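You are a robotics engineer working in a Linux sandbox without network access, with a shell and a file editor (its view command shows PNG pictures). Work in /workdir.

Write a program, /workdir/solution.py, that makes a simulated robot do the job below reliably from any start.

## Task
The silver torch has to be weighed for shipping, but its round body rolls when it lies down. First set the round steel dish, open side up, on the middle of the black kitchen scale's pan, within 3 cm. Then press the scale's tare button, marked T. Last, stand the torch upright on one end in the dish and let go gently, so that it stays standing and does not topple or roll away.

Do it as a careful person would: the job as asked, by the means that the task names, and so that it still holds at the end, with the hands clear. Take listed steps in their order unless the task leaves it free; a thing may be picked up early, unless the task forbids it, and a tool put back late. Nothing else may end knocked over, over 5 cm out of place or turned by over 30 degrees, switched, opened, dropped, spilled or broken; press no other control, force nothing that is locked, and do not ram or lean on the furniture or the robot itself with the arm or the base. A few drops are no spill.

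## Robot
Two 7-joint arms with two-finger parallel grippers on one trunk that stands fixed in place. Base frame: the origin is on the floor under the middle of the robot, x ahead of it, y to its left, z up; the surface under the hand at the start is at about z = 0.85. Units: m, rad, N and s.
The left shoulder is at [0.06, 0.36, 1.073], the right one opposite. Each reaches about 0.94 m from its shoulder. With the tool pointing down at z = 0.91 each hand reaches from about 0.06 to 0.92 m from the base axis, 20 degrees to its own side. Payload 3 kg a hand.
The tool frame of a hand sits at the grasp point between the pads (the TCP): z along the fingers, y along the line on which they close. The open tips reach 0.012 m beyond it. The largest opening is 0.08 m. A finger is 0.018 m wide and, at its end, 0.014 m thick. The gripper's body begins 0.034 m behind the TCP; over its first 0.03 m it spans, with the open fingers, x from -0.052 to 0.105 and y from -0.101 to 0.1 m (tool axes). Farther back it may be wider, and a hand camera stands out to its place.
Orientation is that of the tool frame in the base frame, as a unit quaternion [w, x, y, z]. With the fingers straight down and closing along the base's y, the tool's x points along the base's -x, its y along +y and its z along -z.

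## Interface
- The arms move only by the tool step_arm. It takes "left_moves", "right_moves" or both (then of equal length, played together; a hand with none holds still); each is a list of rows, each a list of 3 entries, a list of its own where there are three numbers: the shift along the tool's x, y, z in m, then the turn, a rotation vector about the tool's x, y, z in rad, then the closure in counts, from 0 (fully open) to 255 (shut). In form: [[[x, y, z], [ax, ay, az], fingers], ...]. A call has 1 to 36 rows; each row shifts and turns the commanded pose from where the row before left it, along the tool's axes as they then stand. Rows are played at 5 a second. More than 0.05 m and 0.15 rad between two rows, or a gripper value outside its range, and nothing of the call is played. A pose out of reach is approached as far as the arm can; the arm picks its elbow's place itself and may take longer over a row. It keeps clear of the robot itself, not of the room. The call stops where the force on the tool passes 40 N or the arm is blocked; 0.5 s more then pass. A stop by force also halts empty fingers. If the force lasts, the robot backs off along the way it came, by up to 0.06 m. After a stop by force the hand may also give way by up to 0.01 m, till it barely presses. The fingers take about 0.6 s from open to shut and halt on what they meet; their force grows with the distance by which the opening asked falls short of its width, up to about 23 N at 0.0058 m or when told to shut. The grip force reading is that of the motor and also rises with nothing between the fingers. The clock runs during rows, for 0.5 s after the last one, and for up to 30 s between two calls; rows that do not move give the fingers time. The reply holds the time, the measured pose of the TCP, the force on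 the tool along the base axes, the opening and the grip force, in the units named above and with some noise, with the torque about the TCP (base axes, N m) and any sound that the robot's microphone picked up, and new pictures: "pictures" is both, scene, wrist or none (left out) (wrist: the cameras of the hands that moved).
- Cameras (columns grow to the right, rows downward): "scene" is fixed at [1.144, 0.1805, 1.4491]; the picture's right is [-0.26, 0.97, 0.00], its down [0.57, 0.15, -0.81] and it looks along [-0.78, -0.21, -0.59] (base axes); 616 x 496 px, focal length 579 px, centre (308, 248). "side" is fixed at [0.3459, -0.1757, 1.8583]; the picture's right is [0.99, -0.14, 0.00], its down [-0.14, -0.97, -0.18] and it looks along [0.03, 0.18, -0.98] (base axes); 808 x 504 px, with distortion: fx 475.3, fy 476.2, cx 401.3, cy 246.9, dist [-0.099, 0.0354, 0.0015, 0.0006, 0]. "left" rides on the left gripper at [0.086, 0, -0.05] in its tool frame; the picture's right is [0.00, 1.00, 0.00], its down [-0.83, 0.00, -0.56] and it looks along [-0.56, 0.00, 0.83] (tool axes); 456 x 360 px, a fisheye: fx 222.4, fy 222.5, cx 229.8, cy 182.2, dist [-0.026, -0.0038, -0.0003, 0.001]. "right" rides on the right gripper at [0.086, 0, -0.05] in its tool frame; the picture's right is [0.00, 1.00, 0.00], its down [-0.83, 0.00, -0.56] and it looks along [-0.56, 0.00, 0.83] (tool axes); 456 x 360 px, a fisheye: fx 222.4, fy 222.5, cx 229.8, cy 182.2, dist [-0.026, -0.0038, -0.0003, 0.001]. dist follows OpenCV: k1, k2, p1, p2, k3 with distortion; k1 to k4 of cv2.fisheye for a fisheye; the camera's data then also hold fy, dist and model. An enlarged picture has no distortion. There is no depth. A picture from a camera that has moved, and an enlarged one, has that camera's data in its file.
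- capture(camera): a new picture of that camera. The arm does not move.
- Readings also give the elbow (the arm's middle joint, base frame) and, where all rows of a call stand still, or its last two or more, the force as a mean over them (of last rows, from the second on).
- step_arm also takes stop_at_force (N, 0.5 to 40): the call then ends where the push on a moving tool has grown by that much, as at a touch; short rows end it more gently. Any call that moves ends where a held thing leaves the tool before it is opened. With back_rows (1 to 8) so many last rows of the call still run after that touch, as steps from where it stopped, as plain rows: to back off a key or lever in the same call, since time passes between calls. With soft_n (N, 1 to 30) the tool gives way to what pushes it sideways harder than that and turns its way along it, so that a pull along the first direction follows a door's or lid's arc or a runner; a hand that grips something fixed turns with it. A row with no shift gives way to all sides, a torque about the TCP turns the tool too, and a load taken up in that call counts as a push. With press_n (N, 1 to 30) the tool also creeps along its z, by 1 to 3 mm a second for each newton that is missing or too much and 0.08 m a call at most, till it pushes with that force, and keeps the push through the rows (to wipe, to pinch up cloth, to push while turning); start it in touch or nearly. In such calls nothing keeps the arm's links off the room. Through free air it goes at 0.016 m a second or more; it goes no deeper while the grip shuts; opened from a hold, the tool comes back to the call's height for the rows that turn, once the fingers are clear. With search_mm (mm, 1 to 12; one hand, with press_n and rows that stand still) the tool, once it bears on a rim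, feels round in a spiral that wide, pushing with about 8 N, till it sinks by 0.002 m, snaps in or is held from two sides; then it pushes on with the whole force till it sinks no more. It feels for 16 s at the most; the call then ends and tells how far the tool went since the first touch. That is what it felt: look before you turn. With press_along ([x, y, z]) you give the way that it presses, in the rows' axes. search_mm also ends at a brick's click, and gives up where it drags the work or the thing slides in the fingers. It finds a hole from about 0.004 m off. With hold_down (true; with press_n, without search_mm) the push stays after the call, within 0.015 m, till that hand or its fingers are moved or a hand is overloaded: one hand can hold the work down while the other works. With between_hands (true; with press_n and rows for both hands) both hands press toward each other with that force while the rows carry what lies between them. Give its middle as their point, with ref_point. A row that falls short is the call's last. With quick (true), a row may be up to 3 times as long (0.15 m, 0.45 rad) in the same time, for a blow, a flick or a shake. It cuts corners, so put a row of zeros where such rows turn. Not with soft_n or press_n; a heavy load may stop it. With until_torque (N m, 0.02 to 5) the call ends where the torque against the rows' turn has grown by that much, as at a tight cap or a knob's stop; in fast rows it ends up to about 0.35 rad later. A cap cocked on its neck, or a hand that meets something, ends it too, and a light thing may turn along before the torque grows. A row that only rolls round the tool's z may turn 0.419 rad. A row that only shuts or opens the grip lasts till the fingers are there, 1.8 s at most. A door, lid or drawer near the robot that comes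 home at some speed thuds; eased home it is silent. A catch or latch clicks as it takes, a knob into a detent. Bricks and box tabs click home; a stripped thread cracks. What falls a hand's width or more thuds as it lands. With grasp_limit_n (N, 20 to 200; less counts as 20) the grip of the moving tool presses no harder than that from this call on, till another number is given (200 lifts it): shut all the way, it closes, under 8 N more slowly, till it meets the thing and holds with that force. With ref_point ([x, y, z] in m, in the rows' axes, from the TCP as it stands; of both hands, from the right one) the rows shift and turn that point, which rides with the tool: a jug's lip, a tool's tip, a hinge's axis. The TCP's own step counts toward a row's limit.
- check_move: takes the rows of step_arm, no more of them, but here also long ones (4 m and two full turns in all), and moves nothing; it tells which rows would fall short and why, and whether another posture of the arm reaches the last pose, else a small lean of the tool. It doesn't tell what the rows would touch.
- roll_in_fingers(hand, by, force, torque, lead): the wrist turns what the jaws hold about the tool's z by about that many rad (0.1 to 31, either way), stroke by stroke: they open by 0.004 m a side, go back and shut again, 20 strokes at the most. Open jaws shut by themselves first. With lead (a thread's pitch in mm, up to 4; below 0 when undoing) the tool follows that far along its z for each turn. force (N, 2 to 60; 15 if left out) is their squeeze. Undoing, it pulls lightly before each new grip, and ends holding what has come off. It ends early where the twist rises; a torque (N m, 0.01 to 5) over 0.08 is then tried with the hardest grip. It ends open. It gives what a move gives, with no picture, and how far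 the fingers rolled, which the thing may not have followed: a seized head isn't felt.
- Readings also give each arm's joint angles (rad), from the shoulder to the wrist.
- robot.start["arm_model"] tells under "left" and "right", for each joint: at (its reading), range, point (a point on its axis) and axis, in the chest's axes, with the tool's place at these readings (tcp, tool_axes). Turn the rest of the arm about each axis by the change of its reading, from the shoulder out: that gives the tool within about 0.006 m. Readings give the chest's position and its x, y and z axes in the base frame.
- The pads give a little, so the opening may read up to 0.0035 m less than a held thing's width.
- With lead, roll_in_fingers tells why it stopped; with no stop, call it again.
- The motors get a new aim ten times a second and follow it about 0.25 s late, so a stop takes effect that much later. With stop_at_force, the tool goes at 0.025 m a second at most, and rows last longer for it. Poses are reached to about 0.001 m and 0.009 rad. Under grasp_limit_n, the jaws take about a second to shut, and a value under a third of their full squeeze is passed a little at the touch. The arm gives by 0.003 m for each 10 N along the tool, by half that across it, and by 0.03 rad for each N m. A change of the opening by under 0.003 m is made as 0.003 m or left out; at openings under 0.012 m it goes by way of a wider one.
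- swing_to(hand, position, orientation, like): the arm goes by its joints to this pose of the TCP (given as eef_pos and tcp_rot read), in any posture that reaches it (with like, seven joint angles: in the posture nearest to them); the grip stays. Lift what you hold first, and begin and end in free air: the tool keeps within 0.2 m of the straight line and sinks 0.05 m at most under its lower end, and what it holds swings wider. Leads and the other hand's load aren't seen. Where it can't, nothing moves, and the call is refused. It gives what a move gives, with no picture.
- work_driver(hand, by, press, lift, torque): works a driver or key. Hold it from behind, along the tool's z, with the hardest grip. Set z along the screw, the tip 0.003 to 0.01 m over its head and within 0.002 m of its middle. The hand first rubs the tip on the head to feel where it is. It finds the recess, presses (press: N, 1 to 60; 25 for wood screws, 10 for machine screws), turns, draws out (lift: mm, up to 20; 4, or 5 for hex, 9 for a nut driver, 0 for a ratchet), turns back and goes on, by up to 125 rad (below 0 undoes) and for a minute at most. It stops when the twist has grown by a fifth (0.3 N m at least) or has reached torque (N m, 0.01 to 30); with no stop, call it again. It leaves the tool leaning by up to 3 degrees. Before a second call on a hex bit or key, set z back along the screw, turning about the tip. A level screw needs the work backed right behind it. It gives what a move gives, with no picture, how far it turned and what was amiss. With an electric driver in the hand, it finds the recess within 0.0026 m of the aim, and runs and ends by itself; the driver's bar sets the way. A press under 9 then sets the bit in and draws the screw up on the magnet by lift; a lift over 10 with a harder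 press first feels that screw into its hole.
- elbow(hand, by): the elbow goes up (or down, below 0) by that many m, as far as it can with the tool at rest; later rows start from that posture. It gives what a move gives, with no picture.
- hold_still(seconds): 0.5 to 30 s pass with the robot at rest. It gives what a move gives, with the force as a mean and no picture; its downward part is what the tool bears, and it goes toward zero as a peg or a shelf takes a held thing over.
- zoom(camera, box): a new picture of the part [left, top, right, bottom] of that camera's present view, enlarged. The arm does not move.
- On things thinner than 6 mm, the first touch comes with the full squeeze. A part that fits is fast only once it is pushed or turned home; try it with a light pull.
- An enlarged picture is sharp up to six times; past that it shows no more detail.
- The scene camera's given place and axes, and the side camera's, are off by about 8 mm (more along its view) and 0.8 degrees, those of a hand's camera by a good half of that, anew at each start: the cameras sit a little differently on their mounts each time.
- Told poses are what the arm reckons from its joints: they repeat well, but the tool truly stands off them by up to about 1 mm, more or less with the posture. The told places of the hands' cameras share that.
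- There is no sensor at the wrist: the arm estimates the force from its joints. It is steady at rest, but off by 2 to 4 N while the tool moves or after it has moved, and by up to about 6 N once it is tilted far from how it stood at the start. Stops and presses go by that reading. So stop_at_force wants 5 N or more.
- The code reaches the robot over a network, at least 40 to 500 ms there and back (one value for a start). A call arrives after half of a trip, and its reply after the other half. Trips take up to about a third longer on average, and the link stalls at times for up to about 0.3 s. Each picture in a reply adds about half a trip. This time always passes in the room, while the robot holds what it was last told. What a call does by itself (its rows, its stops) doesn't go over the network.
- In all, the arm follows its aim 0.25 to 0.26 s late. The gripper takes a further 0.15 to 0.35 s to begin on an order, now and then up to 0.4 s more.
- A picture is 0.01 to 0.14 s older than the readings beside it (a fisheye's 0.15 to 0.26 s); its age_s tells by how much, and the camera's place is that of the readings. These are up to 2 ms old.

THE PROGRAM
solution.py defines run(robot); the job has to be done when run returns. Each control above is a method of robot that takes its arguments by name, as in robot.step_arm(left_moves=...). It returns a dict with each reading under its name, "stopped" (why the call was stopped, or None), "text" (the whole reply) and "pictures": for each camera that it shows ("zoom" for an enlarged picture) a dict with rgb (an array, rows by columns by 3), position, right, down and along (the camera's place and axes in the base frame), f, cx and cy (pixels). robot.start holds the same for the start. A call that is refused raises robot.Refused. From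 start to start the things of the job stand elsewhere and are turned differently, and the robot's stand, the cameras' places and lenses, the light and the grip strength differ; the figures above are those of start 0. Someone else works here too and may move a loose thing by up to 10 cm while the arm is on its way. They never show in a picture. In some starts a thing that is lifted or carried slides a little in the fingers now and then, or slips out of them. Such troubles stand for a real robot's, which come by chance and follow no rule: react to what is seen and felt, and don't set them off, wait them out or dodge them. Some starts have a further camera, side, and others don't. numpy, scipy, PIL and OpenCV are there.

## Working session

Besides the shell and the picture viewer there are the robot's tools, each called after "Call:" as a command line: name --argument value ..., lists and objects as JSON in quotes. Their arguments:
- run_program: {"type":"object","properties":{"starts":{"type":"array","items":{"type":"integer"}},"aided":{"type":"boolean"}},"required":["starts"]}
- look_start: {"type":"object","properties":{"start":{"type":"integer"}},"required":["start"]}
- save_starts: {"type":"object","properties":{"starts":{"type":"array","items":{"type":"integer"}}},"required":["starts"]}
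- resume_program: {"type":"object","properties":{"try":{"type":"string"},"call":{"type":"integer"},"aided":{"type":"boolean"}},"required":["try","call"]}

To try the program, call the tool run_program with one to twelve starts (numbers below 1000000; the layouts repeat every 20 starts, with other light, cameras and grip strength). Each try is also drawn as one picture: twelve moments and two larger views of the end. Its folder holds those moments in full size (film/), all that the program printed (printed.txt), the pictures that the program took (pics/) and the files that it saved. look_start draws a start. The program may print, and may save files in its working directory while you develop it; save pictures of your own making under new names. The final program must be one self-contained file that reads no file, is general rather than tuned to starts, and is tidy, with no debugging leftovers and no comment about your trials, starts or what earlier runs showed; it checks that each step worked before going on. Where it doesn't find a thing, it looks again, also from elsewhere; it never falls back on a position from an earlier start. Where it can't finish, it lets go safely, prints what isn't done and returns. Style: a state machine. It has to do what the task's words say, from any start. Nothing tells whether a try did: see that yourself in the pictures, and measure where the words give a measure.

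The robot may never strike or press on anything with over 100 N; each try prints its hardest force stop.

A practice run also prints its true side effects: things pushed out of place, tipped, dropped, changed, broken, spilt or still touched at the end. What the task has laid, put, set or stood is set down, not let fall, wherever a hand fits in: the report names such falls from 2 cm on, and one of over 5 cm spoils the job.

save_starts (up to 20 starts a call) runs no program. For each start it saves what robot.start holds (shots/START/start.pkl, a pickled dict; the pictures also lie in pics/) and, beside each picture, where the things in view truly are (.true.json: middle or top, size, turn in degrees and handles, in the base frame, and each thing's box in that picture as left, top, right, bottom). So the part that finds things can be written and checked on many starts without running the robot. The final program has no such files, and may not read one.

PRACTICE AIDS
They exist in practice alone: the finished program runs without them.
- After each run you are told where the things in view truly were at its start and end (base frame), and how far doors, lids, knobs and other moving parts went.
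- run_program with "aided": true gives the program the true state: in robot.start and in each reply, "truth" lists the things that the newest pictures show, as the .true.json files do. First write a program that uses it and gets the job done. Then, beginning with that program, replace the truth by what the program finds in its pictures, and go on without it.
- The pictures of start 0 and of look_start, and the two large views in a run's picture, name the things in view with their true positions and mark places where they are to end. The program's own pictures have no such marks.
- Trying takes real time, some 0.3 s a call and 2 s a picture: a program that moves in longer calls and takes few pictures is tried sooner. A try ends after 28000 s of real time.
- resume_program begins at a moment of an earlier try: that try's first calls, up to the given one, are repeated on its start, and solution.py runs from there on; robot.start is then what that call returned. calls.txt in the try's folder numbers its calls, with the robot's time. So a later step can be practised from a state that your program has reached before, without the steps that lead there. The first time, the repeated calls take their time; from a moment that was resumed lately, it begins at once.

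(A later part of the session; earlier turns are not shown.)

```bash
cd /workdir/dev; wc -l src/*.py; cat build.sh; cat src/a_base.py
```

```text
  290 src/a_base.py
  297 src/b_vision.py
   72 src/c_arm.py
  132 src/d_hand.py
  156 src/e_plan.py
  147 src/f_sight.py
  236 src/g_job.py
 1330 total
#!/bin/bash
cd /workdir/dev; cat src/*.py > sol.py
if [ "$1" = "rec" ]; then cat sol.py recorder.py > ../solution.py; elif [ "$1" = "final" ]; then cp sol.py ../solution.py; fi
"""Set the steel dish on the kitchen scale, tare the scale, and stand the torch in the dish.

The things are found by fitting their outlines to the edges in the pictures. Arm moves are
rehearsed on a model of the arm against a map of what stands on the table. A state machine
(class Job) runs the steps, checks each one, and looks again when a thing has moved or slipped.

A pose is a 4 x 4 matrix in the base frame; most functions also take stacks of poses.
"""
import collections
import itertools

import cv2
import numpy as np
from scipy import ndimage
from scipy.spatial.transform import Rotation

TABLE = 0.85                              # height of the table top
AREA = ((0.16, 1.0), (-0.68, 0.68))       # x and y range in which things are sought
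CELL = 0.01                               # step of the grids over that area
CRUISE = TABLE + 0.3                      # height at which empty hands travel


class Trouble(Exception):
    """A step did not go as planned."""


class Slip(Trouble):
    """The load has left the fingers."""


# ---------------------------------------------------------------------------- poses

def pose(position=(0, 0, 0), turn=(0, 0, 0)):
    position, turn = np.broadcast_arrays(np.array(position, float), np.array(turn, float))
    result = np.tile(np.eye(4), position.shape[:-1] + (1, 1))
    result[..., :3, :3] = Rotation.from_rotvec(turn.reshape(-1, 3).copy()).as_matrix().reshape(
        turn.shape + (3,))
    result[..., :3, 3] = position
    return result


def shift(x=0.0, y=0.0, z=0.0):
    return pose(np.stack(np.broadcast_arrays(x, y, z), -1))


def turn(x=0.0, y=0.0, z=0.0):
    return pose(turn=np.stack(np.broadcast_arrays(x, y, z), -1))


def rotvec(poses):
    matrices = poses[..., :3, :3]
    return Rotation.from_matrix(matrices.reshape(-1, 3, 3)).as_rotvec().reshape(matrices.shape[:-1])


def place_of(poses):
    return poses[..., :3, 3]


def apply(poses, points):
    return points @ np.swapaxes(poses[..., :3, :3], -1, -2) + poses[..., None, :3, 3]


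def placed(poses, balls):
    """Balls (x, y, z, radius) carried along by poses."""
    centres = apply(poses, balls[:, :3])
    return np.concatenate([centres, np.broadcast_to(balls[:, 3:], centres[..., :1].shape)], -1)


def at_height(poses, z):
    return shift(z=z - poses[..., 2, 3]) @ poses


def distance(a, b):
    """Distance between two poses as seen from above."""
    return float(np.linalg.norm((place_of(a) - place_of(b))[:2]))


def near_to(a, b, length, angle):
    """Whether two poses differ by less than a length and an angle."""
    step = inverse(a) @ b
    return np.linalg.norm(place_of(step)) < length and np.linalg.norm(rotvec(step)) < angle


def heading(vector):
    return float(np.arctan2(vector[1], vector[0]))


def lean(of):
    """Angle between a pose's z axis and the vertical."""
    return float(np.arccos(np.clip(of[2, 2], -1, 1)))


def between(a, b, count):
    """count poses in even steps from a (left out) to b, along a new first axis."""
    a, b = np.broadcast_arrays(a, b)
    share = (np.arange(1, count + 1) / count).reshape((-1,) + (1,) * (a.ndim - 1))
    steps = a @ pose(turn=share * rotvec(inverse(a) @ b))
    steps[..., :3, 3] = place_of(a) + share * (place_of(b) - place_of(a))
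    return steps


inverse = np.linalg.inv
DOWN = turn(y=np.pi)                      # fingers straight down, camera towards the robot
HOVER, CLOSE = shift(z=-0.11), shift(z=-0.045)    # from a grip back to where the hand looks at it


# ---------------------------------------------------------------------------- the things
# An outline is a set of edge points with their tangents and contrasts. Seen from outside, it runs
# anticlockwise; a contrast of 1 says that it is brighter outside, -1 darker, and 0 says nothing.
# Besides its outline and its measures, a thing has:
#   SURE              the match from which on it counts as seen
#   DEPTH             how far to either side of an edge the contrast is read
#   METAL             points that have to look like bright metal
#   BALLS             its bulk, as rows of x, y, z and radius
#   RESTING, PROPPED  its attitudes on a flat top, and on the edge of something
#   SLIPS, PLAY       its large and its small moves between the fingers, in the tool frame

def circle(radius, z, angles):
    """Points and tangents on a circle round the z axis."""
    cos, sin = np.cos(angles), np.sin(angles)
    return (np.stack([radius * cos, radius * sin, z + 0 * cos], -1),
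            np.stack([-sin, cos, 0 * cos], -1))


def polyline(corners, step, margin=0.0):
    """Points and tangents along straight lines, keeping a margin from the corners."""
    points, tangents = [], []
    for a, b in itertools.pairwise(np.array(corners, float)):
        length = np.linalg.norm(b - a)
        for along in np.arange(margin + step / 2, length - margin, step):
            points.append(a + (b - a) * along / length)
            tangents.append((b - a) / length)
    return np.array(points), np.array(tangents)


def rectangle(x, y, z):
    return [(x[i], y[j], z) for i, j in ((0, 0), (1, 0), (1, 1), (0, 1), (0, 0))]


def joined(*parts):
    """An outline from parts of the form (points, tangents, contrast)."""
    points, tangents, contrasts = zip(*parts)
    members = np.repeat(np.eye(len(parts)), [part.shape[-2] for part in points], axis=0)
    return np.concatenate(points, -2), np.concatenate(tangents, -2), members @ contrasts, members


def sight_radius(points, eyes, z):
    """How far from the z axis the lines from points to eyes pass the height z."""
    sight = eyes[:, None] - points
    passing = points + sight * (z - points[..., 2:]) / np.maximum(sight[..., 2:], 1e-3)
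    return np.linalg.norm(passing[..., :2], axis=-1)


class Dish:
    """Origin in the middle of its foot, z up."""
    NAME, DEPTH, SURE = "dish", 0.003, 0.42
    RIM, HEIGHT, FLOOR_RADIUS, FLOOR = 0.074, 0.042, 0.063, 0.014
    WALL_SLOPE = np.radians(18)
    HELD_WIDTH = (0.001, 0.012)
    PLAY = (0.006, 0.002, 0.004, 0.03, 0.12, 0.02)
    SLIPS = turn(y=np.arange(-0.6, 0.61, 0.05))
    ROUND = np.linspace(0, 2 * np.pi, 36, endpoint=False)
    EDGES = joined((*circle(RIM, HEIGHT, ROUND), 0), (*circle(FLOOR_RADIUS, FLOOR, ROUND), -1))
    BALLS = np.array([(*point, 0.021) for point in circle(0.055, 0.021, ROUND[::3])[0]])
    METAL = circle(0.035, FLOOR, ROUND[::6])[0]
    RESTING = pose()[None]
    PROPPED = turn(z=ROUND[::3]) @ shift(z=0.012) @ turn(y=0.2)

    @classmethod
    def outline(cls, eyes):
        """The outline as seen from each of the eyes (in the own frame), and which points show."""
        points = cls.EDGES[0]
        clear = sight_radius(points, eyes, cls.HEIGHT) < cls.RIM - 0.004
        return *cls.EDGES, clear | (points[:, 2] == cls.HEIGHT)


class Scale:
    """Origin on the table under the middle of the pan, x away from the display."""
    NAME, DEPTH, SURE = "scale", 0.002, 0.5
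    TOP = 0.018
    BODY = ((-0.128, 0.092), (-0.085, 0.085))
    DISPLAY = ((-0.1165, -0.0915), (-0.0305, 0.0305))
    BUTTON = (-0.104, -0.056, 0.021)
    EDGES = joined((*polyline(rectangle(*BODY, TOP), 0.014, 0.02), 1),
                   (*polyline(rectangle(*DISPLAY, TOP), 0.005, 0.002), -1))
    METAL = None
    BALLS = np.array([(x, y, 0, 0.04) for x in np.linspace(-0.095, 0.06, 5) for y in (-0.05, 0, 0.05)])
    RESTING = turn(z=np.radians(np.arange(0, 360, 8)))
    PROPPED = None

    @classmethod
    def gap(cls, place, points):
        """How far points lie outside the scale's body."""
        low, high = np.transpose([*cls.BODY, (-1, cls.TOP)])
        local = apply(inverse(place), points)
        beyond = np.maximum(low - local, local - high)
        return np.linalg.norm(np.maximum(beyond, 0), axis=-1) + np.minimum(beyond.max(-1), 0)

    @classmethod
    def outline(cls, eyes):
        return *cls.EDGES, True


class Torch:
    """Origin in the middle of its axis, z from the wide head to the tail."""
    NAME, DEPTH, SURE = "torch", 0.0, 0.4
    HALF, HEAD, BARREL = 0.082, 0.0217, 0.0147
    HELD_WIDTH = (0.022, 0.036)
    PLAY = (0.002, 0.001, 0.005, 0.01, 0.04, 0)
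    SLIPS = turn(y=np.arange(-0.3, 0.31, 0.05))
    UPRIGHT = 0.4                         # it cannot stand with more lean than this
    STATIONS = np.linspace(-0.078, 0.078, 18)
    RADII = np.interp(STATIONS, (-0.046, -0.021), (HEAD, BARREL))
    SLOPES = np.gradient(RADII, STATIONS)
    GROOVES = (-0.0655, -0.0585, -0.0515)
    BALLS = np.column_stack([0 * RADII, 0 * RADII, STATIONS, RADII])[1::3]
    METAL = np.delete(circle(0.5 * RADII, STATIONS, 2.4 * np.arange(18))[0], (1, 2, 3, 7, 8), 0)
    LYING = shift(z=0.019) @ turn(y=np.radians(92.3))     # on head and tail, the tail towards x
    STANDING = shift(z=HALF)
    RESTING = np.array([*turn(z=Dish.ROUND) @ LYING, STANDING])
    TILTS = np.array([-0.42, -0.28, -0.14, 0.14, 0.28, 0.42])
    PROPPED = np.concatenate(turn(z=Dish.ROUND[:, None]) @ shift(z=0.018 + HALF * abs(TILTS))
                             @ turn(y=np.pi / 2 + TILTS))

    @classmethod
    def outline(cls, eyes):
        facing = np.arctan2(eyes[:, 1:2], eyes[:, :1])
        away = np.hypot(eyes[:, 1:2], eyes[:, :1]) + 1e-6
        graze = np.arccos(np.clip((cls.RADII + cls.SLOPES * (eyes[:, 2:] - cls.STATIONS)) / away,
                                  -1, 1))
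        parts = []
        for side in (1, -1):
            points = circle(cls.RADII, cls.STATIONS, facing + side * graze)[0]
            tangents = circle(cls.SLOPES, 1.0, facing + side * graze)[0]
            parts += [(points[:, span], tangents[:, span], 0) for span in np.s_[:7, 7:]]
        arc = facing + np.linspace(-0.9, 0.9, 7)
        parts.append((*circle(cls.HEAD, np.repeat(cls.GROOVES, 5), np.tile(arc[:, 1:-1], 3)), 0))
        for end, radius in ((-cls.HALF, cls.HEAD), (cls.HALF, cls.BARREL)):
            face_seen = eyes[:, 2:] / end > 1
            parts.append((*circle(radius - 0.001, end, arc + np.pi * face_seen), 0))
        return *joined(*parts), True


class HeldTorch:
    """The torch across the fingers, which their camera sees nearly end-on; in the torch's frame."""
    NAME, DEPTH, METAL, SURE = "torch", 0.0, None, 0.5
    PLAY = (0.003, 0.001, 0, 0, 0.03, 0.01)
    SLIPS = np.concatenate(turn(y=np.arange(-0.4, 0.8, 0.025)[:, None])
                           @ shift(x=np.arange(-0.03, 0.02, 0.002)))
    CAP = 0.014
    ARC = np.linspace(-1.5, 1.5, 24)

    @classmethod
    def outline(cls, eyes):
        """The cap on the tail, and as much of the head as shows beside it."""
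        angles = np.arctan2(eyes[:, 1:2], eyes[:, :1]) + np.r_[Dish.ROUND, cls.ARC]
        on_cap = np.arange(angles.shape[1]) < len(Dish.ROUND)
        points, tangents = circle(np.where(on_cap, cls.CAP, Torch.HEAD),
                                  np.where(on_cap, Torch.HALF, -0.046), angles)
        shown = on_cap | (sight_radius(points, eyes, Torch.HALF) > Torch.BARREL)
        return *joined((points, tangents, 0)), shown


class Fingers:
    """The open fingers as their own hand's camera sees them, in the tool frame."""
    DEPTH, METAL = 0.0, None
    BACK = ((9, 68, -32), (9, 68.5, -21.5), (9, 55.5, -5.5), (9, 55.5, 10), (9, 40, 10))    # mm
    PAD = ((9, 50.8, 10), (9, 50.8, -5.5), (-9, 50, -5.5))
    FRONT = ((-9, 42, -5.5), (-9, 50, -5.5), (-9, 57, -20.5))
    EDGES = joined(*[(*polyline(np.multiply(line, (0.001, 0.001 * side, 0.001)), 0.002), dark * side)
                     for line, dark in ((BACK, 0), (PAD, -1), (FRONT, 0)) for side in (1, -1)])

    @classmethod
    def outline(cls, eyes):
        return *cls.EDGES, True


def spun_like(thing, place, other):
    """A round thing looks the same however it is spun about its axis: spin it to match other."""
    if thing is Scale:
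        return place
    if thing is Torch and lean(place) > Torch.UPRIGHT:
        other = Torch.LYING
    return place @ turn(z=heading((inverse(place) @ other)[:3, 0]))


def is_propped(thing, place):
    """Whether a pose is both tilted and raised, as when the thing lies on something's edge."""
    rest = min(thing.RESTING, key=lambda rest: abs(lean(rest) - lean(place)))
    return abs(lean(rest) - lean(place)) > 0.06 and place[2, 3] > TABLE + rest[2, 3] + 0.006
```

```bash
cd /workdir/dev; cat src/b_vision.py
```

```text
# ---------------------------------------------------------------------------- seeing

def edge_field(rgb):
    """Thin edges as unit vectors of twice their normal's angle, so that the sign drops out."""
    image = cv2.GaussianBlur(rgb.astype(np.float32), (0, 0), 0.9)
    dx, dy = (cv2.Sobel(image, cv2.CV_32F, *order) / 8 for order in ((1, 0), (0, 1)))
    strongest = (dx * dx + dy * dy).argmax(2)[..., None]
    dx, dy = (np.take_along_axis(d, strongest, 2)[..., 0] for d in (dx, dy))
    ridge = cv2.Canny((16 * dx).astype(np.int16), (16 * dy).astype(np.int16), 40, 64,
                      L2gradient=True) > 0
    weight = ridge / (dx * dx + dy * dy + np.float32(4 ** 2))
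    return np.dstack([(dx * dx - dy * dy) * weight, 2 * dx * dy * weight])


def widened(field, sigma):
    field = cv2.GaussianBlur(field, (0, 0), sigma) * np.float32(sigma * np.sqrt(2 * np.pi))
    return field / np.maximum(1, np.hypot(field[..., :1], field[..., 1:]))


def sample(image, pixels):
    flat = pixels.reshape(-1, pixels.shape[-2], 2).astype(np.float32)
    values = cv2.remap(image, flat, None, cv2.INTER_LINEAR)
    return values.reshape(pixels.shape[:-1] + image.shape[2:])


def table_grid(height=0.0):
    x, y = np.meshgrid(*(np.arange(*limits, CELL) for limits in AREA), indexing="ij")
    return np.dstack([x, y, np.full(x.shape, TABLE + height)])


class View:
    """A picture with its camera, and with the parts of it that the robot's own arms hide."""

    def __init__(self, picture, balls, correction=np.eye(4)):
        self.camera = picture
        self.rgb = np.ascontiguousarray(picture["rgb"])
        self.log = np.log(self.rgb.astype(np.float32) + 16)
        self.eye = apply(correction, np.array([picture["position"]], float))[0]
        self.axes = [picture[key] for key in ("right", "down", "along")] @ correction[:3, :3].T
        self.edges = edge_field(self.rgb)
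        self.free_range = self._free_range(balls)
        self._fields = {}
        self.bare, self.metal = self._materials()

    def project(self, points):
        camera = self.camera
        x, y, z = np.moveaxis((points - self.eye) @ self.axes.T, -1, 0)
        across = np.hypot(x, y) + 1e-9
        k = camera.get("dist")
        if camera.get("model") == "fisheye":
            angle = np.minimum(np.arctan2(across, z), 1.7)
            radius = angle * np.polyval([*k[::-1], 1], angle * angle)
        else:
            radius = np.minimum(across / np.maximum(z, 1e-3), 3)
            if k is not None:
                radius = radius * np.polyval([k[4], k[1], k[0], 1], np.minimum(radius ** 2, 1.5))
        return np.stack([camera["cx"] + camera["f"] * radius * x / across,
                         camera["cy"] + camera.get("fy", camera["f"]) * radius * y / across], -1)

    def _free_range(self, balls):
        """For each pixel, how far its ray runs before it meets the robot."""
        free = np.full(self.rgb.shape[:2], 9, np.float32)
        ranges = np.linalg.norm(balls[:, :3] - self.eye, axis=1)
        ring = circle(1, 0, np.linspace(0, 2 * np.pi, 16, endpoint=False))[0]
        for index in np.argsort(-ranges):
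            centre, radius, reach = balls[index, :3], balls[index, 3], ranges[index]
            sight = (centre - self.eye) / reach
            if reach > 1.2 * radius and sight @ self.axes[2] > 0.2:
                across = np.linalg.svd(sight[None])[2][1:]
                rim = centre + ring[:, :2] @ across * radius / np.sqrt(1 - (radius / reach) ** 2)
                cv2.fillConvexPoly(free, np.rint(self.project(rim)).astype(np.int32), float(reach))
        if self.camera.get("model") == "fisheye":
            rows, columns = np.indices(free.shape)
            off_centre = np.hypot(columns - free.shape[1] / 2, rows - free.shape[0] / 2)
            free[off_centre > 0.485 * free.shape[1]] = 0
        return cv2.erode(free, np.ones((5, 5)), borderType=cv2.BORDER_CONSTANT, borderValue=0)

    def sees(self, points, pixels):
        return sample(self.free_range, pixels) > np.linalg.norm(points - self.eye, axis=-1)

    def _materials(self):
        """Masks of the pixels that look like the bare table top, and like bright grey metal."""
        smooth = cv2.GaussianBlur(self.log, (0, 0), 1.0)
        light = smooth.mean(2)
        tint = smooth - light[..., None]
        grid = table_grid()
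        pixels = self.project(grid)
        seen = self.sees(grid, pixels)
        if not seen.any():
            return np.zeros((2,) + light.shape, np.float32)
        levels = sample(light, pixels)
        level = np.percentile(levels[seen], 85)
        tint = tint - np.median(sample(tint, pixels)[seen & (levels > level - 0.25)], 0)
        off_colour = np.abs(tint).max(2)
        rough = cv2.GaussianBlur(np.abs(light - cv2.GaussianBlur(light, (0, 0), 2.0)), (0, 0), 1.5)
        alike = np.uint8((light > level - 0.35) & (off_colour < 0.06))
        bare = cv2.morphologyEx(alike & (rough < 0.008), cv2.MORPH_OPEN, np.ones((7, 7)))
        for _ in range(6):
            bare = cv2.dilate(bare, None) & alike
        letter = np.ones((3, 3) if self.camera.get("model") == "fisheye" else (7, 7))
        printed = cv2.dilate(cv2.morphologyEx(light, cv2.MORPH_BLACKHAT, letter), letter) > 0.3
        return np.float32(bare), np.float32((light > level - 0.9) & (off_colour < 0.11) & ~printed)

    def _blurred(self, level):
        if level not in self._fields:
            sigma = 2 ** (level / 2)
            light = cv2.GaussianBlur(2 * self.log.mean(2), (0, 0), 0.8 * sigma)
            self._fields[level] = widened(self.edges, sigma), light
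        return self._fields[level]

    def support(self, thing, poses, slack):
        """For each pose: the summed fit of its outline to the picture, and the share in view."""
        eyes = apply(inverse(poses), self.eye[None])[:, 0]
        points, tangents, contrasts, members, shown = thing.outline(eyes)
        places = apply(poses, points)
        pixels = self.project(places)
        dx, dy = np.moveaxis(self.project(apply(poses, points + 1e-4 * tangents)) - pixels, -1, 0)
        outward = np.stack([-dy, dx], -1) / (np.hypot(dx, dy)[..., None] + 1e-12)
        zoom = self.camera["f"] / np.linalg.norm(places - self.eye, axis=-1, keepdims=True)
        level = int(np.clip(np.rint(2 * np.log2(slack * np.median(zoom[:, 0]))), 0, 8))
        edges, light = self._blurred(level)
        reach = np.maximum(thing.DEPTH * zoom, 1 + 2 ** (level / 2))
        edge, (u, v) = sample(edges, pixels), np.moveaxis(outward, -1, 0)
        on_edge = np.maximum(edge[..., 0] * (u * u - v * v) + edge[..., 1] * 2 * u * v, -0.3)
        rise = sample(light, pixels + reach * outward) - sample(light, pixels - reach * outward)
        fit = np.where(contrasts, (on_edge + np.tanh(contrasts * rise)) / 2, on_edge)
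        if thing.METAL is not None:
            metal = sample(self.metal, self.project(apply(poses, thing.METAL)))
            fit = fit * np.minimum(metal.mean(1, keepdims=True) / 0.8, 1) ** 3
        weights = shown * self.sees(places, pixels) * (zoom[:, :1, 0] > 370)
        sizes = np.maximum(np.broadcast_to(shown, fit.shape) @ members, 1)
        return (fit * weights) @ members / sizes, weights @ members / sizes


def match(thing, poses, views, slack=0.001):
    """How well the outline fits the views: about 1 at best, and low if any part of it is missing."""
    fit, share = np.sum([view.support(thing, poses.reshape(-1, 4, 4), slack) for view in views], 0)
    parts = np.maximum(fit / np.maximum(share, 0.75), 0)
    return (np.exp(np.log(parts + 0.1).mean(1)) - 0.1).reshape(poses.shape[:-2])


def best_of(fits):
    """A fit is a pair of a match and a pose."""
    return max(fits, key=lambda fit: fit[0])


def refine(thing, start, views, spread, pivot=None):
    """The match and the pose that fits the views best near start.

    spread says how far it may shift along and turn about the axes of pivot, or the base's.
    """
    random = np.random.default_rng(0)
    pivot = pose(place_of(start)) if pivot is None else pivot

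    def varied(steps):
        return pivot @ pose(steps[..., :3], steps[..., 3:]) @ inverse(pivot) @ start

    mean, steps = np.zeros(6), random.normal(size=(400, 6)) * spread
    for slack in (0.004, 0.003, 0.003, 0.002, 0.002, 0.0015, 0.001, 0.001, 0.0007):
        steps[0] = mean
        best = steps[np.argsort(-match(thing, varied(steps), views, slack))[:20]]
        mean = best.mean(0)
        steps = (mean + 0.3 * random.normal(size=(160, 20)) @ (best - mean)
                 + 0.06 * random.normal(size=(160, 6)) * spread)
    return float(match(thing, varied(mean), views)), varied(mean)


def search(thing, poses, views, spread, count, apart):
    """Try all the poses roughly and the likeliest ones closely; fits, the best one first.

    Of poses that differ by less than apart (in their axes, in their places), only one is tried.
    """
    batches = np.array_split(poses, len(poses) // 4000 + 1)
    scores = np.concatenate([match(thing, batch, views, 0.005) for batch in batches])
    fits = []
    for _ in range(count):
        best = poses[scores.argmax()]
        fits.append(refine(thing, best, views, spread))
        alike = np.abs(poses - best)[:, :3].max(1) < np.repeat(apart, (3, 1))
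        scores[alike.all(1)] = -np.inf
    return sorted(fits, key=lambda fit: -fit[0])


def mount_correction(picture, tool):
    """How a hand camera truly sits, in the tool frame: found from its view of the open fingers."""
    offsets = np.array(list(itertools.product(np.arange(-0.021, 0.022, 0.003), repeat=3)))
    views = [View(picture, np.zeros((0, 4)))]
    poses = tool @ pose(offsets)
    start = poses[match(Fingers, poses, views, 0.0015).argmax()]
    score, seen = refine(Fingers, start, views, (0.002, 0.002, 0.002, 0.008, 0, 0), start)
    return score, inverse(seen) @ tool


def count_glyphs(view, scale):
    """How many characters the scale's display shows: dark spots of their size, at any threshold."""
    step = 0.00025
    x, y = np.meshgrid(*(np.arange(low - 0.006, high + 0.006, step) for low, high in Scale.DISPLAY),
                       indexing="ij")
    points = apply(scale, np.dstack([x, y, np.full(x.shape, Scale.TOP)]))
    light = cv2.GaussianBlur(sample(view.rgb, view.project(points)).mean(2), (0, 0), 1.0)
    ink = cv2.morphologyEx(light, cv2.MORPH_BLACKHAT, np.ones((19, 19))) / np.percentile(light, 80)
    counts = []
    for level in np.geomspace(0.06, 0.5, 8):
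        spots = ndimage.label(ink > level)[0]
        sizes = [np.multiply(spots[box].shape, step) for box in ndimage.find_objects(spots)]
        counts.append(sum(0.011 < tall < 0.018 and 0.006 < wide < 0.013 for tall, wide in sizes))
    return max(counts)


class Room:
    """What stands on the table: a block of cells, carved by each ray that ends on the bare top."""
    CELLS = np.stack([table_grid(height) for height in np.arange(CELL / 2, 0.26, CELL)], 2)

    def __init__(self):
        self.seen, self.free = np.zeros((2,) + self.CELLS.shape[:3], bool)
        self.votes = np.zeros(self.CELLS.shape[:2], int)      # for and against being bare table
        self.known = np.zeros(self.CELLS.shape[:2], bool)     # where the things of the job stood

    def carve(self, view, doubt=0.0):
        """Take in a view whose aim may be off by the angle doubt."""
        size = 2 * int(doubt * view.camera["f"]) + 1
        bare = cv2.erode(view.bare, cv2.getStructuringElement(cv2.MORPH_ELLIPSE, (size, size)))
        pixels = view.project(self.CELLS)
        seen = view.sees(self.CELLS, pixels)
        free = seen & (sample(bare, pixels) > 0.5)
        self.free |= free
        if not doubt:
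            self.seen |= seen
            self.votes += 2 * free[..., 0] - seen[..., 0]

    def exempt(self, balls):
        """What has been seen at these balls is a thing of the job, and no clutter."""
        apart = np.linalg.norm(table_grid()[:, :, None, :2] - balls[:, :2], axis=-1) - balls[:, 3]
        self.known |= apart.min(2) < 0.025

    def relief(self):
        """Mask of the table top from its front edge on, and the greatest heights of its clutter."""
        bare = ndimage.binary_opening(self.votes > 0, iterations=2)
        if not bare.any():
            raise Trouble("the table is not in view")
        parts = ndimage.label(ndimage.binary_dilation(bare, iterations=5))[0]
        top = np.uint8(bare & (parts == np.bincount(parts[bare]).argmax()))
        top = np.maximum.accumulate(cv2.fillConvexPoly(top, cv2.convexHull(cv2.findNonZero(top)), 1))
        heights = CELL * np.cumprod(self.seen & ~self.free, 2).sum(2)
        return top > 0, heights * (ndimage.binary_erosion(top) & ~self.known)


def signed_distance(inside):
    return CELL * (ndimage.distance_transform_edt(inside) - ndimage.distance_transform_edt(~inside)
                   + 0.5 - inside)


class Obstacles:
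    """Distances to the clutter, to the table and its edge, and to the things that are not held."""

    def __init__(self, room, places, handled, other_arm=np.zeros((0, 4))):
        grid, (top, heights) = table_grid(), room.relief()
        self.clutter = signed_distance(Room.CELLS[..., 2] > TABLE + heights[..., None])
        self.scale = places[Scale]
        self.dish = places[Dish] if handled is not Dish else shift(z=-1)
        self.balls = other_arm
        if handled is not Torch:
            self.balls = np.vstack([other_arm, placed(places[Torch], Torch.BALLS)])
        self.inset = signed_distance(top)
        self.openness = np.minimum(self.inset, self._distances(grid))

    @staticmethod
    def _look_up(field, points):
        cells = (points - Room.CELLS[0, 0, 0])[..., :field.ndim] / CELL
        return ndimage.map_coordinates(field, np.moveaxis(cells, -1, 0), order=1, mode="nearest")

    def _distances(self, points):
        above_map = np.maximum(points[..., 2] - Room.CELLS[0, 0, -1, 2], 0)
        x, y, z = np.moveaxis(apply(inverse(self.dish), points), -1, 0)
        squares = ((points ** 2).sum(-1)[..., None] - 2 * points @ self.balls[:, :3].T
                   + (self.balls[:, :3] ** 2).sum(1))
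        return np.min([self._look_up(self.clutter, points) + above_map,
                       Scale.gap(self.scale, points),
                       np.hypot(np.hypot(x, y) - Dish.RIM, np.maximum(z - Dish.HEIGHT, 0)),
                       (np.sqrt(np.abs(squares)) - self.balls[:, 3]).min(-1, initial=1)], 0)

    def gaps(self, balls):
        return np.minimum(self._distances(balls[..., :3]), balls[..., 2] - TABLE) - balls[..., 3]

    def margins(self, points):
        """For a thing that falls at these points: how far it is to the edge, and to anything."""
        return np.stack([self._look_up(field, points) for field in (self.inset, self.openness)], -1)

    def open_spot(self, near):
        """A place on the table with room all round it, in easy reach and not far from a pose."""
        grid = table_grid()
        merit = (np.minimum(self.openness, 0.14)
                 - 0.1 * np.linalg.norm(grid - place_of(near), axis=-1)
                 - np.maximum(np.linalg.norm(grid[..., :2], axis=-1) - 0.55, 0))
        return pose(grid.reshape(-1, 3)[merit.argmax()])
```

```bash
cd /workdir/dev; cat src/c_arm.py src/d_hand.py src/e_plan.py
```

```text
# ---------------------------------------------------------------------------- the arms

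class ArmModel:
    """Kinematics of one arm, and its shape as balls (x, y, z, radius)."""
    HAND = np.array([(0, y, z, radius) for y in np.linspace(-0.078, 0.078, 7)
                     for z, radius in ((-0.056, 0.023), (-0.08, 0.028))]
                    + [(0.086, 0, -0.054, 0.022), (0.05, 0, -0.085, 0.018),
                       (-0.036, 0, -0.052, 0.021), (0, 0, -0.13, 0.047), (0, 0.06, -0.125, 0.03),
                       (0, -0.06, -0.125, 0.03), (0, 0, -0.19, 0.05), (0, 0, -0.245, 0.05)])

    def __init__(self, start, side):
        model = start["arm_model"][side]
        chest = pose(start["chest position"])
        chest[:3, :3] = np.transpose(start["chest axes"])
        tool = pose(model["tcp"], Rotation.from_matrix(np.transpose(model["tool_axes"])).as_rotvec())
        self.sign = 1 if side == "left" else -1
        self.zero = np.array(model["at"])
        self.low, self.high = np.transpose(model["range"])
        self.tool = chest @ tool
        points = apply(chest, np.array(model["point"]))
        axes = np.array(model["axis"]) @ chest[:3, :3].T
        axes /= np.linalg.norm(axes, axis=1, keepdims=True)
        self.lines = np.stack([np.c_[points, np.ones(7)], np.c_[axes, np.zeros(7)]], 2)
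        self.twists = np.zeros((7, 4, 4))
        self.twists[:, :3, :3] = np.cross(np.eye(3), axes[:, None])
        self.twists[:, :3, 3] = np.cross(points, axes)

    def forward(self, joints):
        """For rows of joint angles: the tool's poses, and a point and the axis of each joint."""
        angles = (joints - self.zero)[..., None, None]
        links = (np.eye(4) + np.sin(angles) * self.twists
                 + (1 - np.cos(angles)) * (self.twists @ self.twists))
        for j in range(1, 7):
            links[:, j] = links[:, j - 1] @ links[:, j]
        lines = links[..., :3, :] @ self.lines
        return links[:, 6] @ self.tool, lines[..., 0], lines[..., 1]

    def approach(self, joints, goals, rounds):
        """Move the joints as little as possible to the goals, as the robot's controller does."""
        for _ in range(rounds):
            tool, points, axes = self.forward(joints)
            error = np.concatenate([place_of(goals) - place_of(tool),
                                    0.3 * rotvec(goals @ inverse(tool))], 1)
            rates = np.concatenate([np.cross(axes, place_of(tool)[:, None] - points), 0.3 * axes], 2)
            gram = rates.transpose(0, 2, 1) @ rates + 1e-4 * np.eye(6)
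            step = (rates @ np.linalg.solve(gram, error[..., None]))[..., 0]
            step /= np.maximum(1, np.abs(step).max(1, keepdims=True) / 0.5)
            joints = np.clip(joints + step, self.low, self.high)
        return joints, np.linalg.norm(error, axis=1)

    @classmethod
    def hand_balls(cls, opening):
        """The hand with its fingers, in the tool frame."""
        fingers = [(0, side * (opening / 2 + y), z, radius) for side in (-1, 1)
                   for y, z, radius in ((0.016, -0.02, 0.013), (0.006, 0.002, 0.011))]
        return np.vstack([cls.HAND, fingers])

    def balls(self, joints, opening):
        """The whole arm, for rows of joint angles."""
        tool, points, axes = self.forward(joints)
        shoulder, elbow, wrist = points[:, 1], points[:, 3], points[:, 5]
        back = axes[:, 4] * np.sign(np.sum(axes[:, 4] * (elbow - wrist), 1, keepdims=True))
        lobe = -self.sign * axes[:, 5]
        links = [(shoulder, 0.1), ((shoulder + points[:, 2]) / 2, 0.08), (points[:, 2], 0.085),
                 (elbow, 0.1), (wrist + 0.32 * back, 0.075), (wrist + 0.23 * back, 0.062),
                 (wrist + 0.15 * back + 0.06 * lobe, 0.045),
                 (wrist + 0.08 * back + 0.085 * lobe, 0.04),
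                 (wrist + 0.08 * lobe, 0.052), (wrist, 0.058)]
        arm = np.stack([np.c_[centres, np.full(len(centres), radius)] for centres, radius in links], 1)
        return np.hstack([arm, placed(tool, self.hand_balls(opening))])


class Hand:
    """One arm with its gripper: its latest readings and its moves."""
    MOST_ROWS, TOLERANCE = 36, (0.012, 0.08)
    PARKING = (0.35, 0.5, 1.2)

    def __init__(self, robot, side):
        self.robot, self.side = robot, side
        self.model = ArmModel(robot.start, side)
        self.closure = 0
        self.trail = []                   # the poses passed since the fingers last moved
        self.mount = (0, np.eye(4))       # match and correction of the camera's mount
        self._note(robot.start)

    def _note(self, reply):
        w, x, y, z = reply[f"{self.side}_tcp_rot"]
        self.pose = pose(reply[f"{self.side}_eef_pos"], Rotation.from_quat((x, y, z, w)).as_rotvec())
        self.joints = np.array(reply[f"{self.side}_joint angles"])
        self.width = reply[f"{self.side}_width"]
        return reply

    def _rows(self, path):
        """The controller's rows that lead along a path, as arguments for the robot."""
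        steps = inverse(np.array(path[:-1])) @ path[1:]
        rows = [[place_of(step).tolist(), rotvec(step).tolist(), self.closure] for step in steps]
        return {f"{self.side}_moves": rows}

    def _path(self, goals, stride, angle):
        path = [self.pose]
        for goal in goals:
            step = inverse(path[-1]) @ goal
            count = max(np.linalg.norm(place_of(step)) / stride, np.linalg.norm(rotvec(step)) / angle)
            path += list(between(path[-1], goal, int(count) + 1))
        return path

    def _follow(self, goals, stride, **options):
        path = self._path(goals, stride, 0.14)
        self.trail += path
        for first in range(0, len(path) - 1, self.MOST_ROWS):
            part = path[first:first + self.MOST_ROWS + 1]
            reply = self._note(self.robot.step_arm(**self._rows(part), **options))
            if "left the tool" in (reply["stopped"] or ""):
                raise Slip("the load has slipped out of the fingers")
            if reply["stopped"] or not near_to(part[-1], self.pose, *self.TOLERANCE):
                break
        return reply

    def can_reach(self, *goals):
        """Ask the controller whether the arm could go through the poses from where it is."""
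        path = self._path(goals, 0.15, 0.6)[:self.MOST_ROWS + 1]
        return "fall short" not in self.robot.check_move(**self._rows(path))["text"]

    def _check_arrival(self, goal, reply):
        if reply["stopped"]:
            raise Trouble(reply["stopped"])
        if not near_to(goal, self.pose, *self.TOLERANCE):
            raise Trouble(f"the {self.side} hand fell short of its goal")

    def move(self, *goals, stride=0.04):
        """Go through the poses in straight lines."""
        self._check_arrival(goals[-1], self._follow(goals, stride))

    def ease_to(self, goal):
        """Go slowly down among the things; a touch just short of the goal counts as arrival."""
        reply = self._follow([goal @ CLOSE, goal], 0.005, stop_at_force=8)
        if reply["stopped"] and near_to(goal, self.pose, 0.005, 0.05):
            self.move(self.pose @ shift(z=-0.001))
        else:
            self._check_arrival(goal, reply)

    def swing(self, goal, joints):
        """Go to a high pose by the joints, to arrive in a chosen posture; else in a straight line."""
        x, y, z, w = Rotation.from_rotvec(rotvec(goal)).as_quat().tolist()
        try:
            reply = self._note(self.robot.swing_to(hand=self.side, position=place_of(goal).tolist(),
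                                                   orientation=[w, x, y, z], like=joints.tolist()))
        except self.robot.Refused:
            reply = self._follow([goal], 0.04)
        self._check_arrival(goal, reply)

    def touch_down(self, depth, stride, force=5):
        """Sink slowly till the hand or its load meets something; returns the robot's reply."""
        reply = self._follow([shift(z=-depth) @ self.pose], stride, stop_at_force=force)
        if "as much as was asked" not in (reply["stopped"] or ""):
            raise Trouble(reply["stopped"] or "nothing was felt where a touch was due")
        return reply

    def grip(self, opening):
        """Set the opening between the fingers; 0 squeezes what lies between them."""
        closure = int(round(255 * (1 - opening / 0.08)))
        if closure != self.closure:
            self.closure, self.trail = closure, []
            self._note(self.robot.step_arm(**self._rows([self.pose, self.pose])))

    def put_back(self):
        """Carry the load back the way that it came, and lower it till it touches."""
        low = shift(z=0.02) @ self.trail[0]
        way = itertools.takewhile(lambda step: not near_to(step, self.pose, 0.03, 0.15), self.trail)
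        self.move(*[step for step in way if step[2, 3] > low[2, 3]][::-1], low, stride=0.03)
        self.touch_down(0.035, 0.0015)

    def posture(self, goal):
        """Joint angles for a pose, like those that the arm had at first."""
        return self.model.approach(self.model.zero[None], goal[None], 20)[0][0]

    def withdraw(self):
        """Back out of whatever lies between the fingers, and rise above the things."""
        if self.pose[2, 3] < CRUISE - 0.1:
            self._follow([self.pose @ HOVER], 0.03)
        if self.pose[2, 3] < CRUISE - 0.01:
            self._follow([at_height(self.pose, CRUISE + 0.06)], 0.04)

    def go_to(self, goal):
        """Take the empty hand to a high pose, and open it."""
        self.withdraw()
        if np.abs(self.posture(goal) - self.joints).max() > 0.15:
            self.swing(goal, self.posture(goal))
        self.grip(0.08)

    def station(self, x, y, z):
        """A pose on the hand's own side of the robot."""
        return shift(x, y * self.model.sign, z) @ DOWN

    def parked_balls(self):
        """The room that the other hand has to leave to this arm in its parking place."""
        balls = self.model.balls(self.posture(self.station(*self.PARKING))[None], 0.08)[0]
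        base = [(*balls[0, :2], balls[0, 2] - depth, 0.125) for depth in (0, 0.08, 0.16)]
        return np.vstack([base, balls[[1, 3, 5, 9, 10, 22, 27]] + (0, 0, 0, 0.03)])

    def balls(self):
        return self.model.balls(self.joints[None], self.width)[0]


# ---------------------------------------------------------------------------- planning
# A task takes a thing from start to goal. Its opening is that of the fingers round the thing, and
# held is the outline by which the grip is checked. Its family is a function that turns rows of
# numbers between -1 and 1 into the grips (the tool's pose in the thing's frame) and the ways (the
# thing's poses) of as many routes.

Task = collections.namedtuple("Task", "thing start goal opening held family")
Plan = collections.namedtuple("Plan", "cost hand joints grip way")

STRETCHED = 0.47                          # the elbow's angle at the arm's longest reach
ACROSS = turn(y=-np.pi / 2) @ turn(x=np.pi)       # down on a lying torch, camera towards its tail
UPENDING_GRIP = shift(x=-0.001, z=0.015) @ ACROSS @ turn(y=-0.14)
WIDE, NARROW = 0.062, 0.042               # openings for the torch


def level_carry(start, goal, rise, numbers):
    """Ways that do not tilt a thing: up, round a detour and down from rise above the goal."""
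    lift, detour, yaw = numbers
    height = max(start[2, 3] + 0.03, goal[2, 3] + rise) + 0.08 * np.maximum(lift, 0)
    a, b = place_of(start), place_of(goal)
    halfway, turned = turn(z=np.multiply.outer([0.5, 1], yaw)) @ pose(turn=rotvec(goal))
    middle = pose((a + b) / 2 + detour[:, None] * np.cross(b - a, (0, 0, 0.5))) @ halfway
    way = [at_height(step, height) for step in (start, middle, pose(b) @ turned)]
    return way + [shift(z=rise) @ pose(b) @ turned]


def dish_task(start, pan):
    """The dish is pinched by its sloping wall, anywhere round it and either way round."""
    goal = spun_like(Dish, pan, start)

    def family(numbers):
        where, flipped = numbers[:2]
        grips = (turn(z=np.pi * where) @ shift(y=0.066, z=0.031) @ turn(x=-Dish.WALL_SLOPE) @ DOWN
                 @ turn(z=np.pi * (flipped > 0)))
        return grips, level_carry(start, goal, 0.025, numbers[2:5])
    return Task(Dish, start, goal, 0.04, Dish, family)


def button_task(scale):
    """The button is pressed straight down with shut fingers, and the hand turned any way."""
    def family(numbers):
        return shift(*Scale.BUTTON) @ turn(z=np.pi * numbers[0]) @ shift(z=0.012) @ DOWN, []
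    return Task(Scale, scale, None, 0.0, None, family)


def standing_task(start, spot):
    """A torch that stands on its head is taken from above by its tail."""
    goal = spun_like(Torch, spot @ Torch.STANDING, start)

    def family(numbers):
        grips = turn(z=np.pi * numbers[0]) @ shift(z=Torch.HALF - 0.018) @ DOWN
        return grips, level_carry(start, goal, 0.05, numbers[1:4])
    return Task(Torch, start, goal, WIDE, Torch, family)


def upending_task(start, spot):
    """A lying torch is taken across its barrel, turned low over the table, and upended there."""
    goal = spot @ Torch.STANDING

    def family(numbers):
        lift, bearing, radius, facing, way_round = numbers[:5]
        height = start[2, 3] + 0.04 + 0.08 * np.maximum(lift, 0)
        bearing = heading(-place_of(goal)) + 1.2 * bearing
        stage = pose(place_of(goal)) @ turn(z=bearing) @ shift(x=0.23 + 0.06 * radius)
        a, b = place_of(start), place_of(stage)
        tail, facing = heading(start[:3, 2]), 2.0 * facing
        swivel = (facing - tail) % (2 * np.pi) - 2 * np.pi * (way_round > 0)
        way = [at_height(start, height)]
        way += [at_height(pose(a + min(1.5 * share, 1) * (b - a)), height)
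                @ turn(z=tail + share * swivel) @ turn(y=np.pi / 2) for share in (1 / 3, 2 / 3, 1)]
        above = shift(z=0.05) @ pose(place_of(goal)) @ turn(z=facing)
        upright = np.maximum(height + 0.09, above[:, 2, 3])
        way += [at_height(pose(b) @ turn(z=facing), upright), above]
        return np.tile(UPENDING_GRIP, (len(lift), 1, 1)), way
    return Task(Torch, start, goal, WIDE, HeldTorch, family)


def freeing_task(start, spot):
    """A torch that lies hemmed in is taken wherever the hand fits, and laid down in the open."""
    goal = spot @ turn(z=heading(start[:3, 2])) @ Torch.LYING

    def family(numbers):
        along, flipped, pitch, roll = numbers[:4]
        along = (1 + along) * np.where(flipped > 0, 0.015, 0.035) - 0.01
        grips = (shift(z=along) @ turn(z=0.35 * roll) @ ACROSS @ turn(z=np.pi * (flipped > 0))
                 @ turn(y=0.2 + 0.3 * pitch) @ shift(z=-0.004))
        return grips, level_carry(start, goal, 0.02, numbers[4:7])
    return Task(Torch, start, goal, NARROW, None, family)


def excess(values, limit):
    """Cost of falling below a limit: 0 above it, 1 at zero, growing on below."""
    return (np.maximum(limit - values, 0) / limit) ** 2


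def tool_route(task, grips, way):
    """The tool's poses: down to the thing, along its way to the goal, and away again."""
    taken = task.start @ grips
    route = [at_height(taken @ HOVER, CRUISE), taken @ HOVER, taken]
    if way:
        left = at_height(way[-1], task.goal[2, 3]) @ grips
        route += [*(step @ grips for step in way), left, left @ HOVER]
        route.append(at_height(route[-1], CRUISE))
    return route


def rehearse(hand, task, grips, way, posture, obstacles):
    """Play routes on the arm's model; returns their costs and the postures that they begin in."""
    model, route = hand.model, tool_route(task, grips, way)
    seeds = np.tile(model.zero, (len(grips), 1))
    seeds[:, [0, 2, 6]] += np.column_stack([posture[0], -posture[0], 3 * posture[1]])
    first = joints = model.approach(np.clip(seeds, model.low, model.high), route[0], 16)[0]

    def crowding(balls, sharpness=2):
        gaps = obstacles.gaps(balls)
        return (excess(gaps, 0.025) + sharpness * np.minimum(excess(gaps, 0.005), 9)).sum(1)

    cost = 0.3 * np.abs(first - hand.joints).sum(1)
    cost += sum(crowding(model.balls(step, 0.08)) for step in np.linspace(hand.joints, first, 5)[1:])
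    for leg, (a, b) in enumerate(itertools.pairwise(route)):
        carrying = 2 <= leg < len(route) - 3
        for tool in between(a, b, 5):
            before, (joints, error) = joints, model.approach(joints, tool, 3)
            change = np.abs(joints - before)
            margins = np.minimum(joints - model.low, model.high - joints)
            cost += (1000 * np.maximum(error - 0.003, 0) + 0.2 * change.sum(1)
                     + (change.max(1) / 0.6) ** 4 + 3 * excess(margins, 0.2).sum(1)
                     + 2 * excess(joints[:, 3] - STRETCHED, 0.5)
                     + crowding(model.balls(joints, 0.02 if carrying else task.opening)))
            if carrying:
                held = tool @ inverse(grips)
                cost += (crowding(placed(held, task.thing.BALLS), 0) + 3 * (held[:, 2, 3] - TABLE)
                         + excess(obstacles.margins(place_of(held)), 0.12) @ (1, 0.5))
    return cost, first


def best_plan(hand, task, obstacles, setbacks):
    """The cheapest route of a task: found by trying many, and then varying the best ones.

    With each setback the choice is swayed further by chance, so that a bad route is not repeated.
    """
    random = np.random.default_rng(setbacks)
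    numbers = random.uniform(-1, 1, (9, 800))
    sway = min(setbacks, 4) * hand.model.sign * random.normal(size=len(numbers))
    for spread in (0.25, 0.15, 0.07, 0):
        grips, way = task.family(numbers[2:])
        cost, joints = rehearse(hand, task, grips, way, numbers[:2], obstacles)
        cost += sway @ numbers
        order = np.argsort(cost)
        varied = np.tile(numbers[:, order[:12]], 12)
        varied[:, 12:] += spread * random.normal(size=varied[:, 12:].shape)
        numbers = np.clip(varied, -1, 1)
    best = order[0]
    return Plan(cost[best], hand, joints[best], grips[best], [step[best] for step in way])
```

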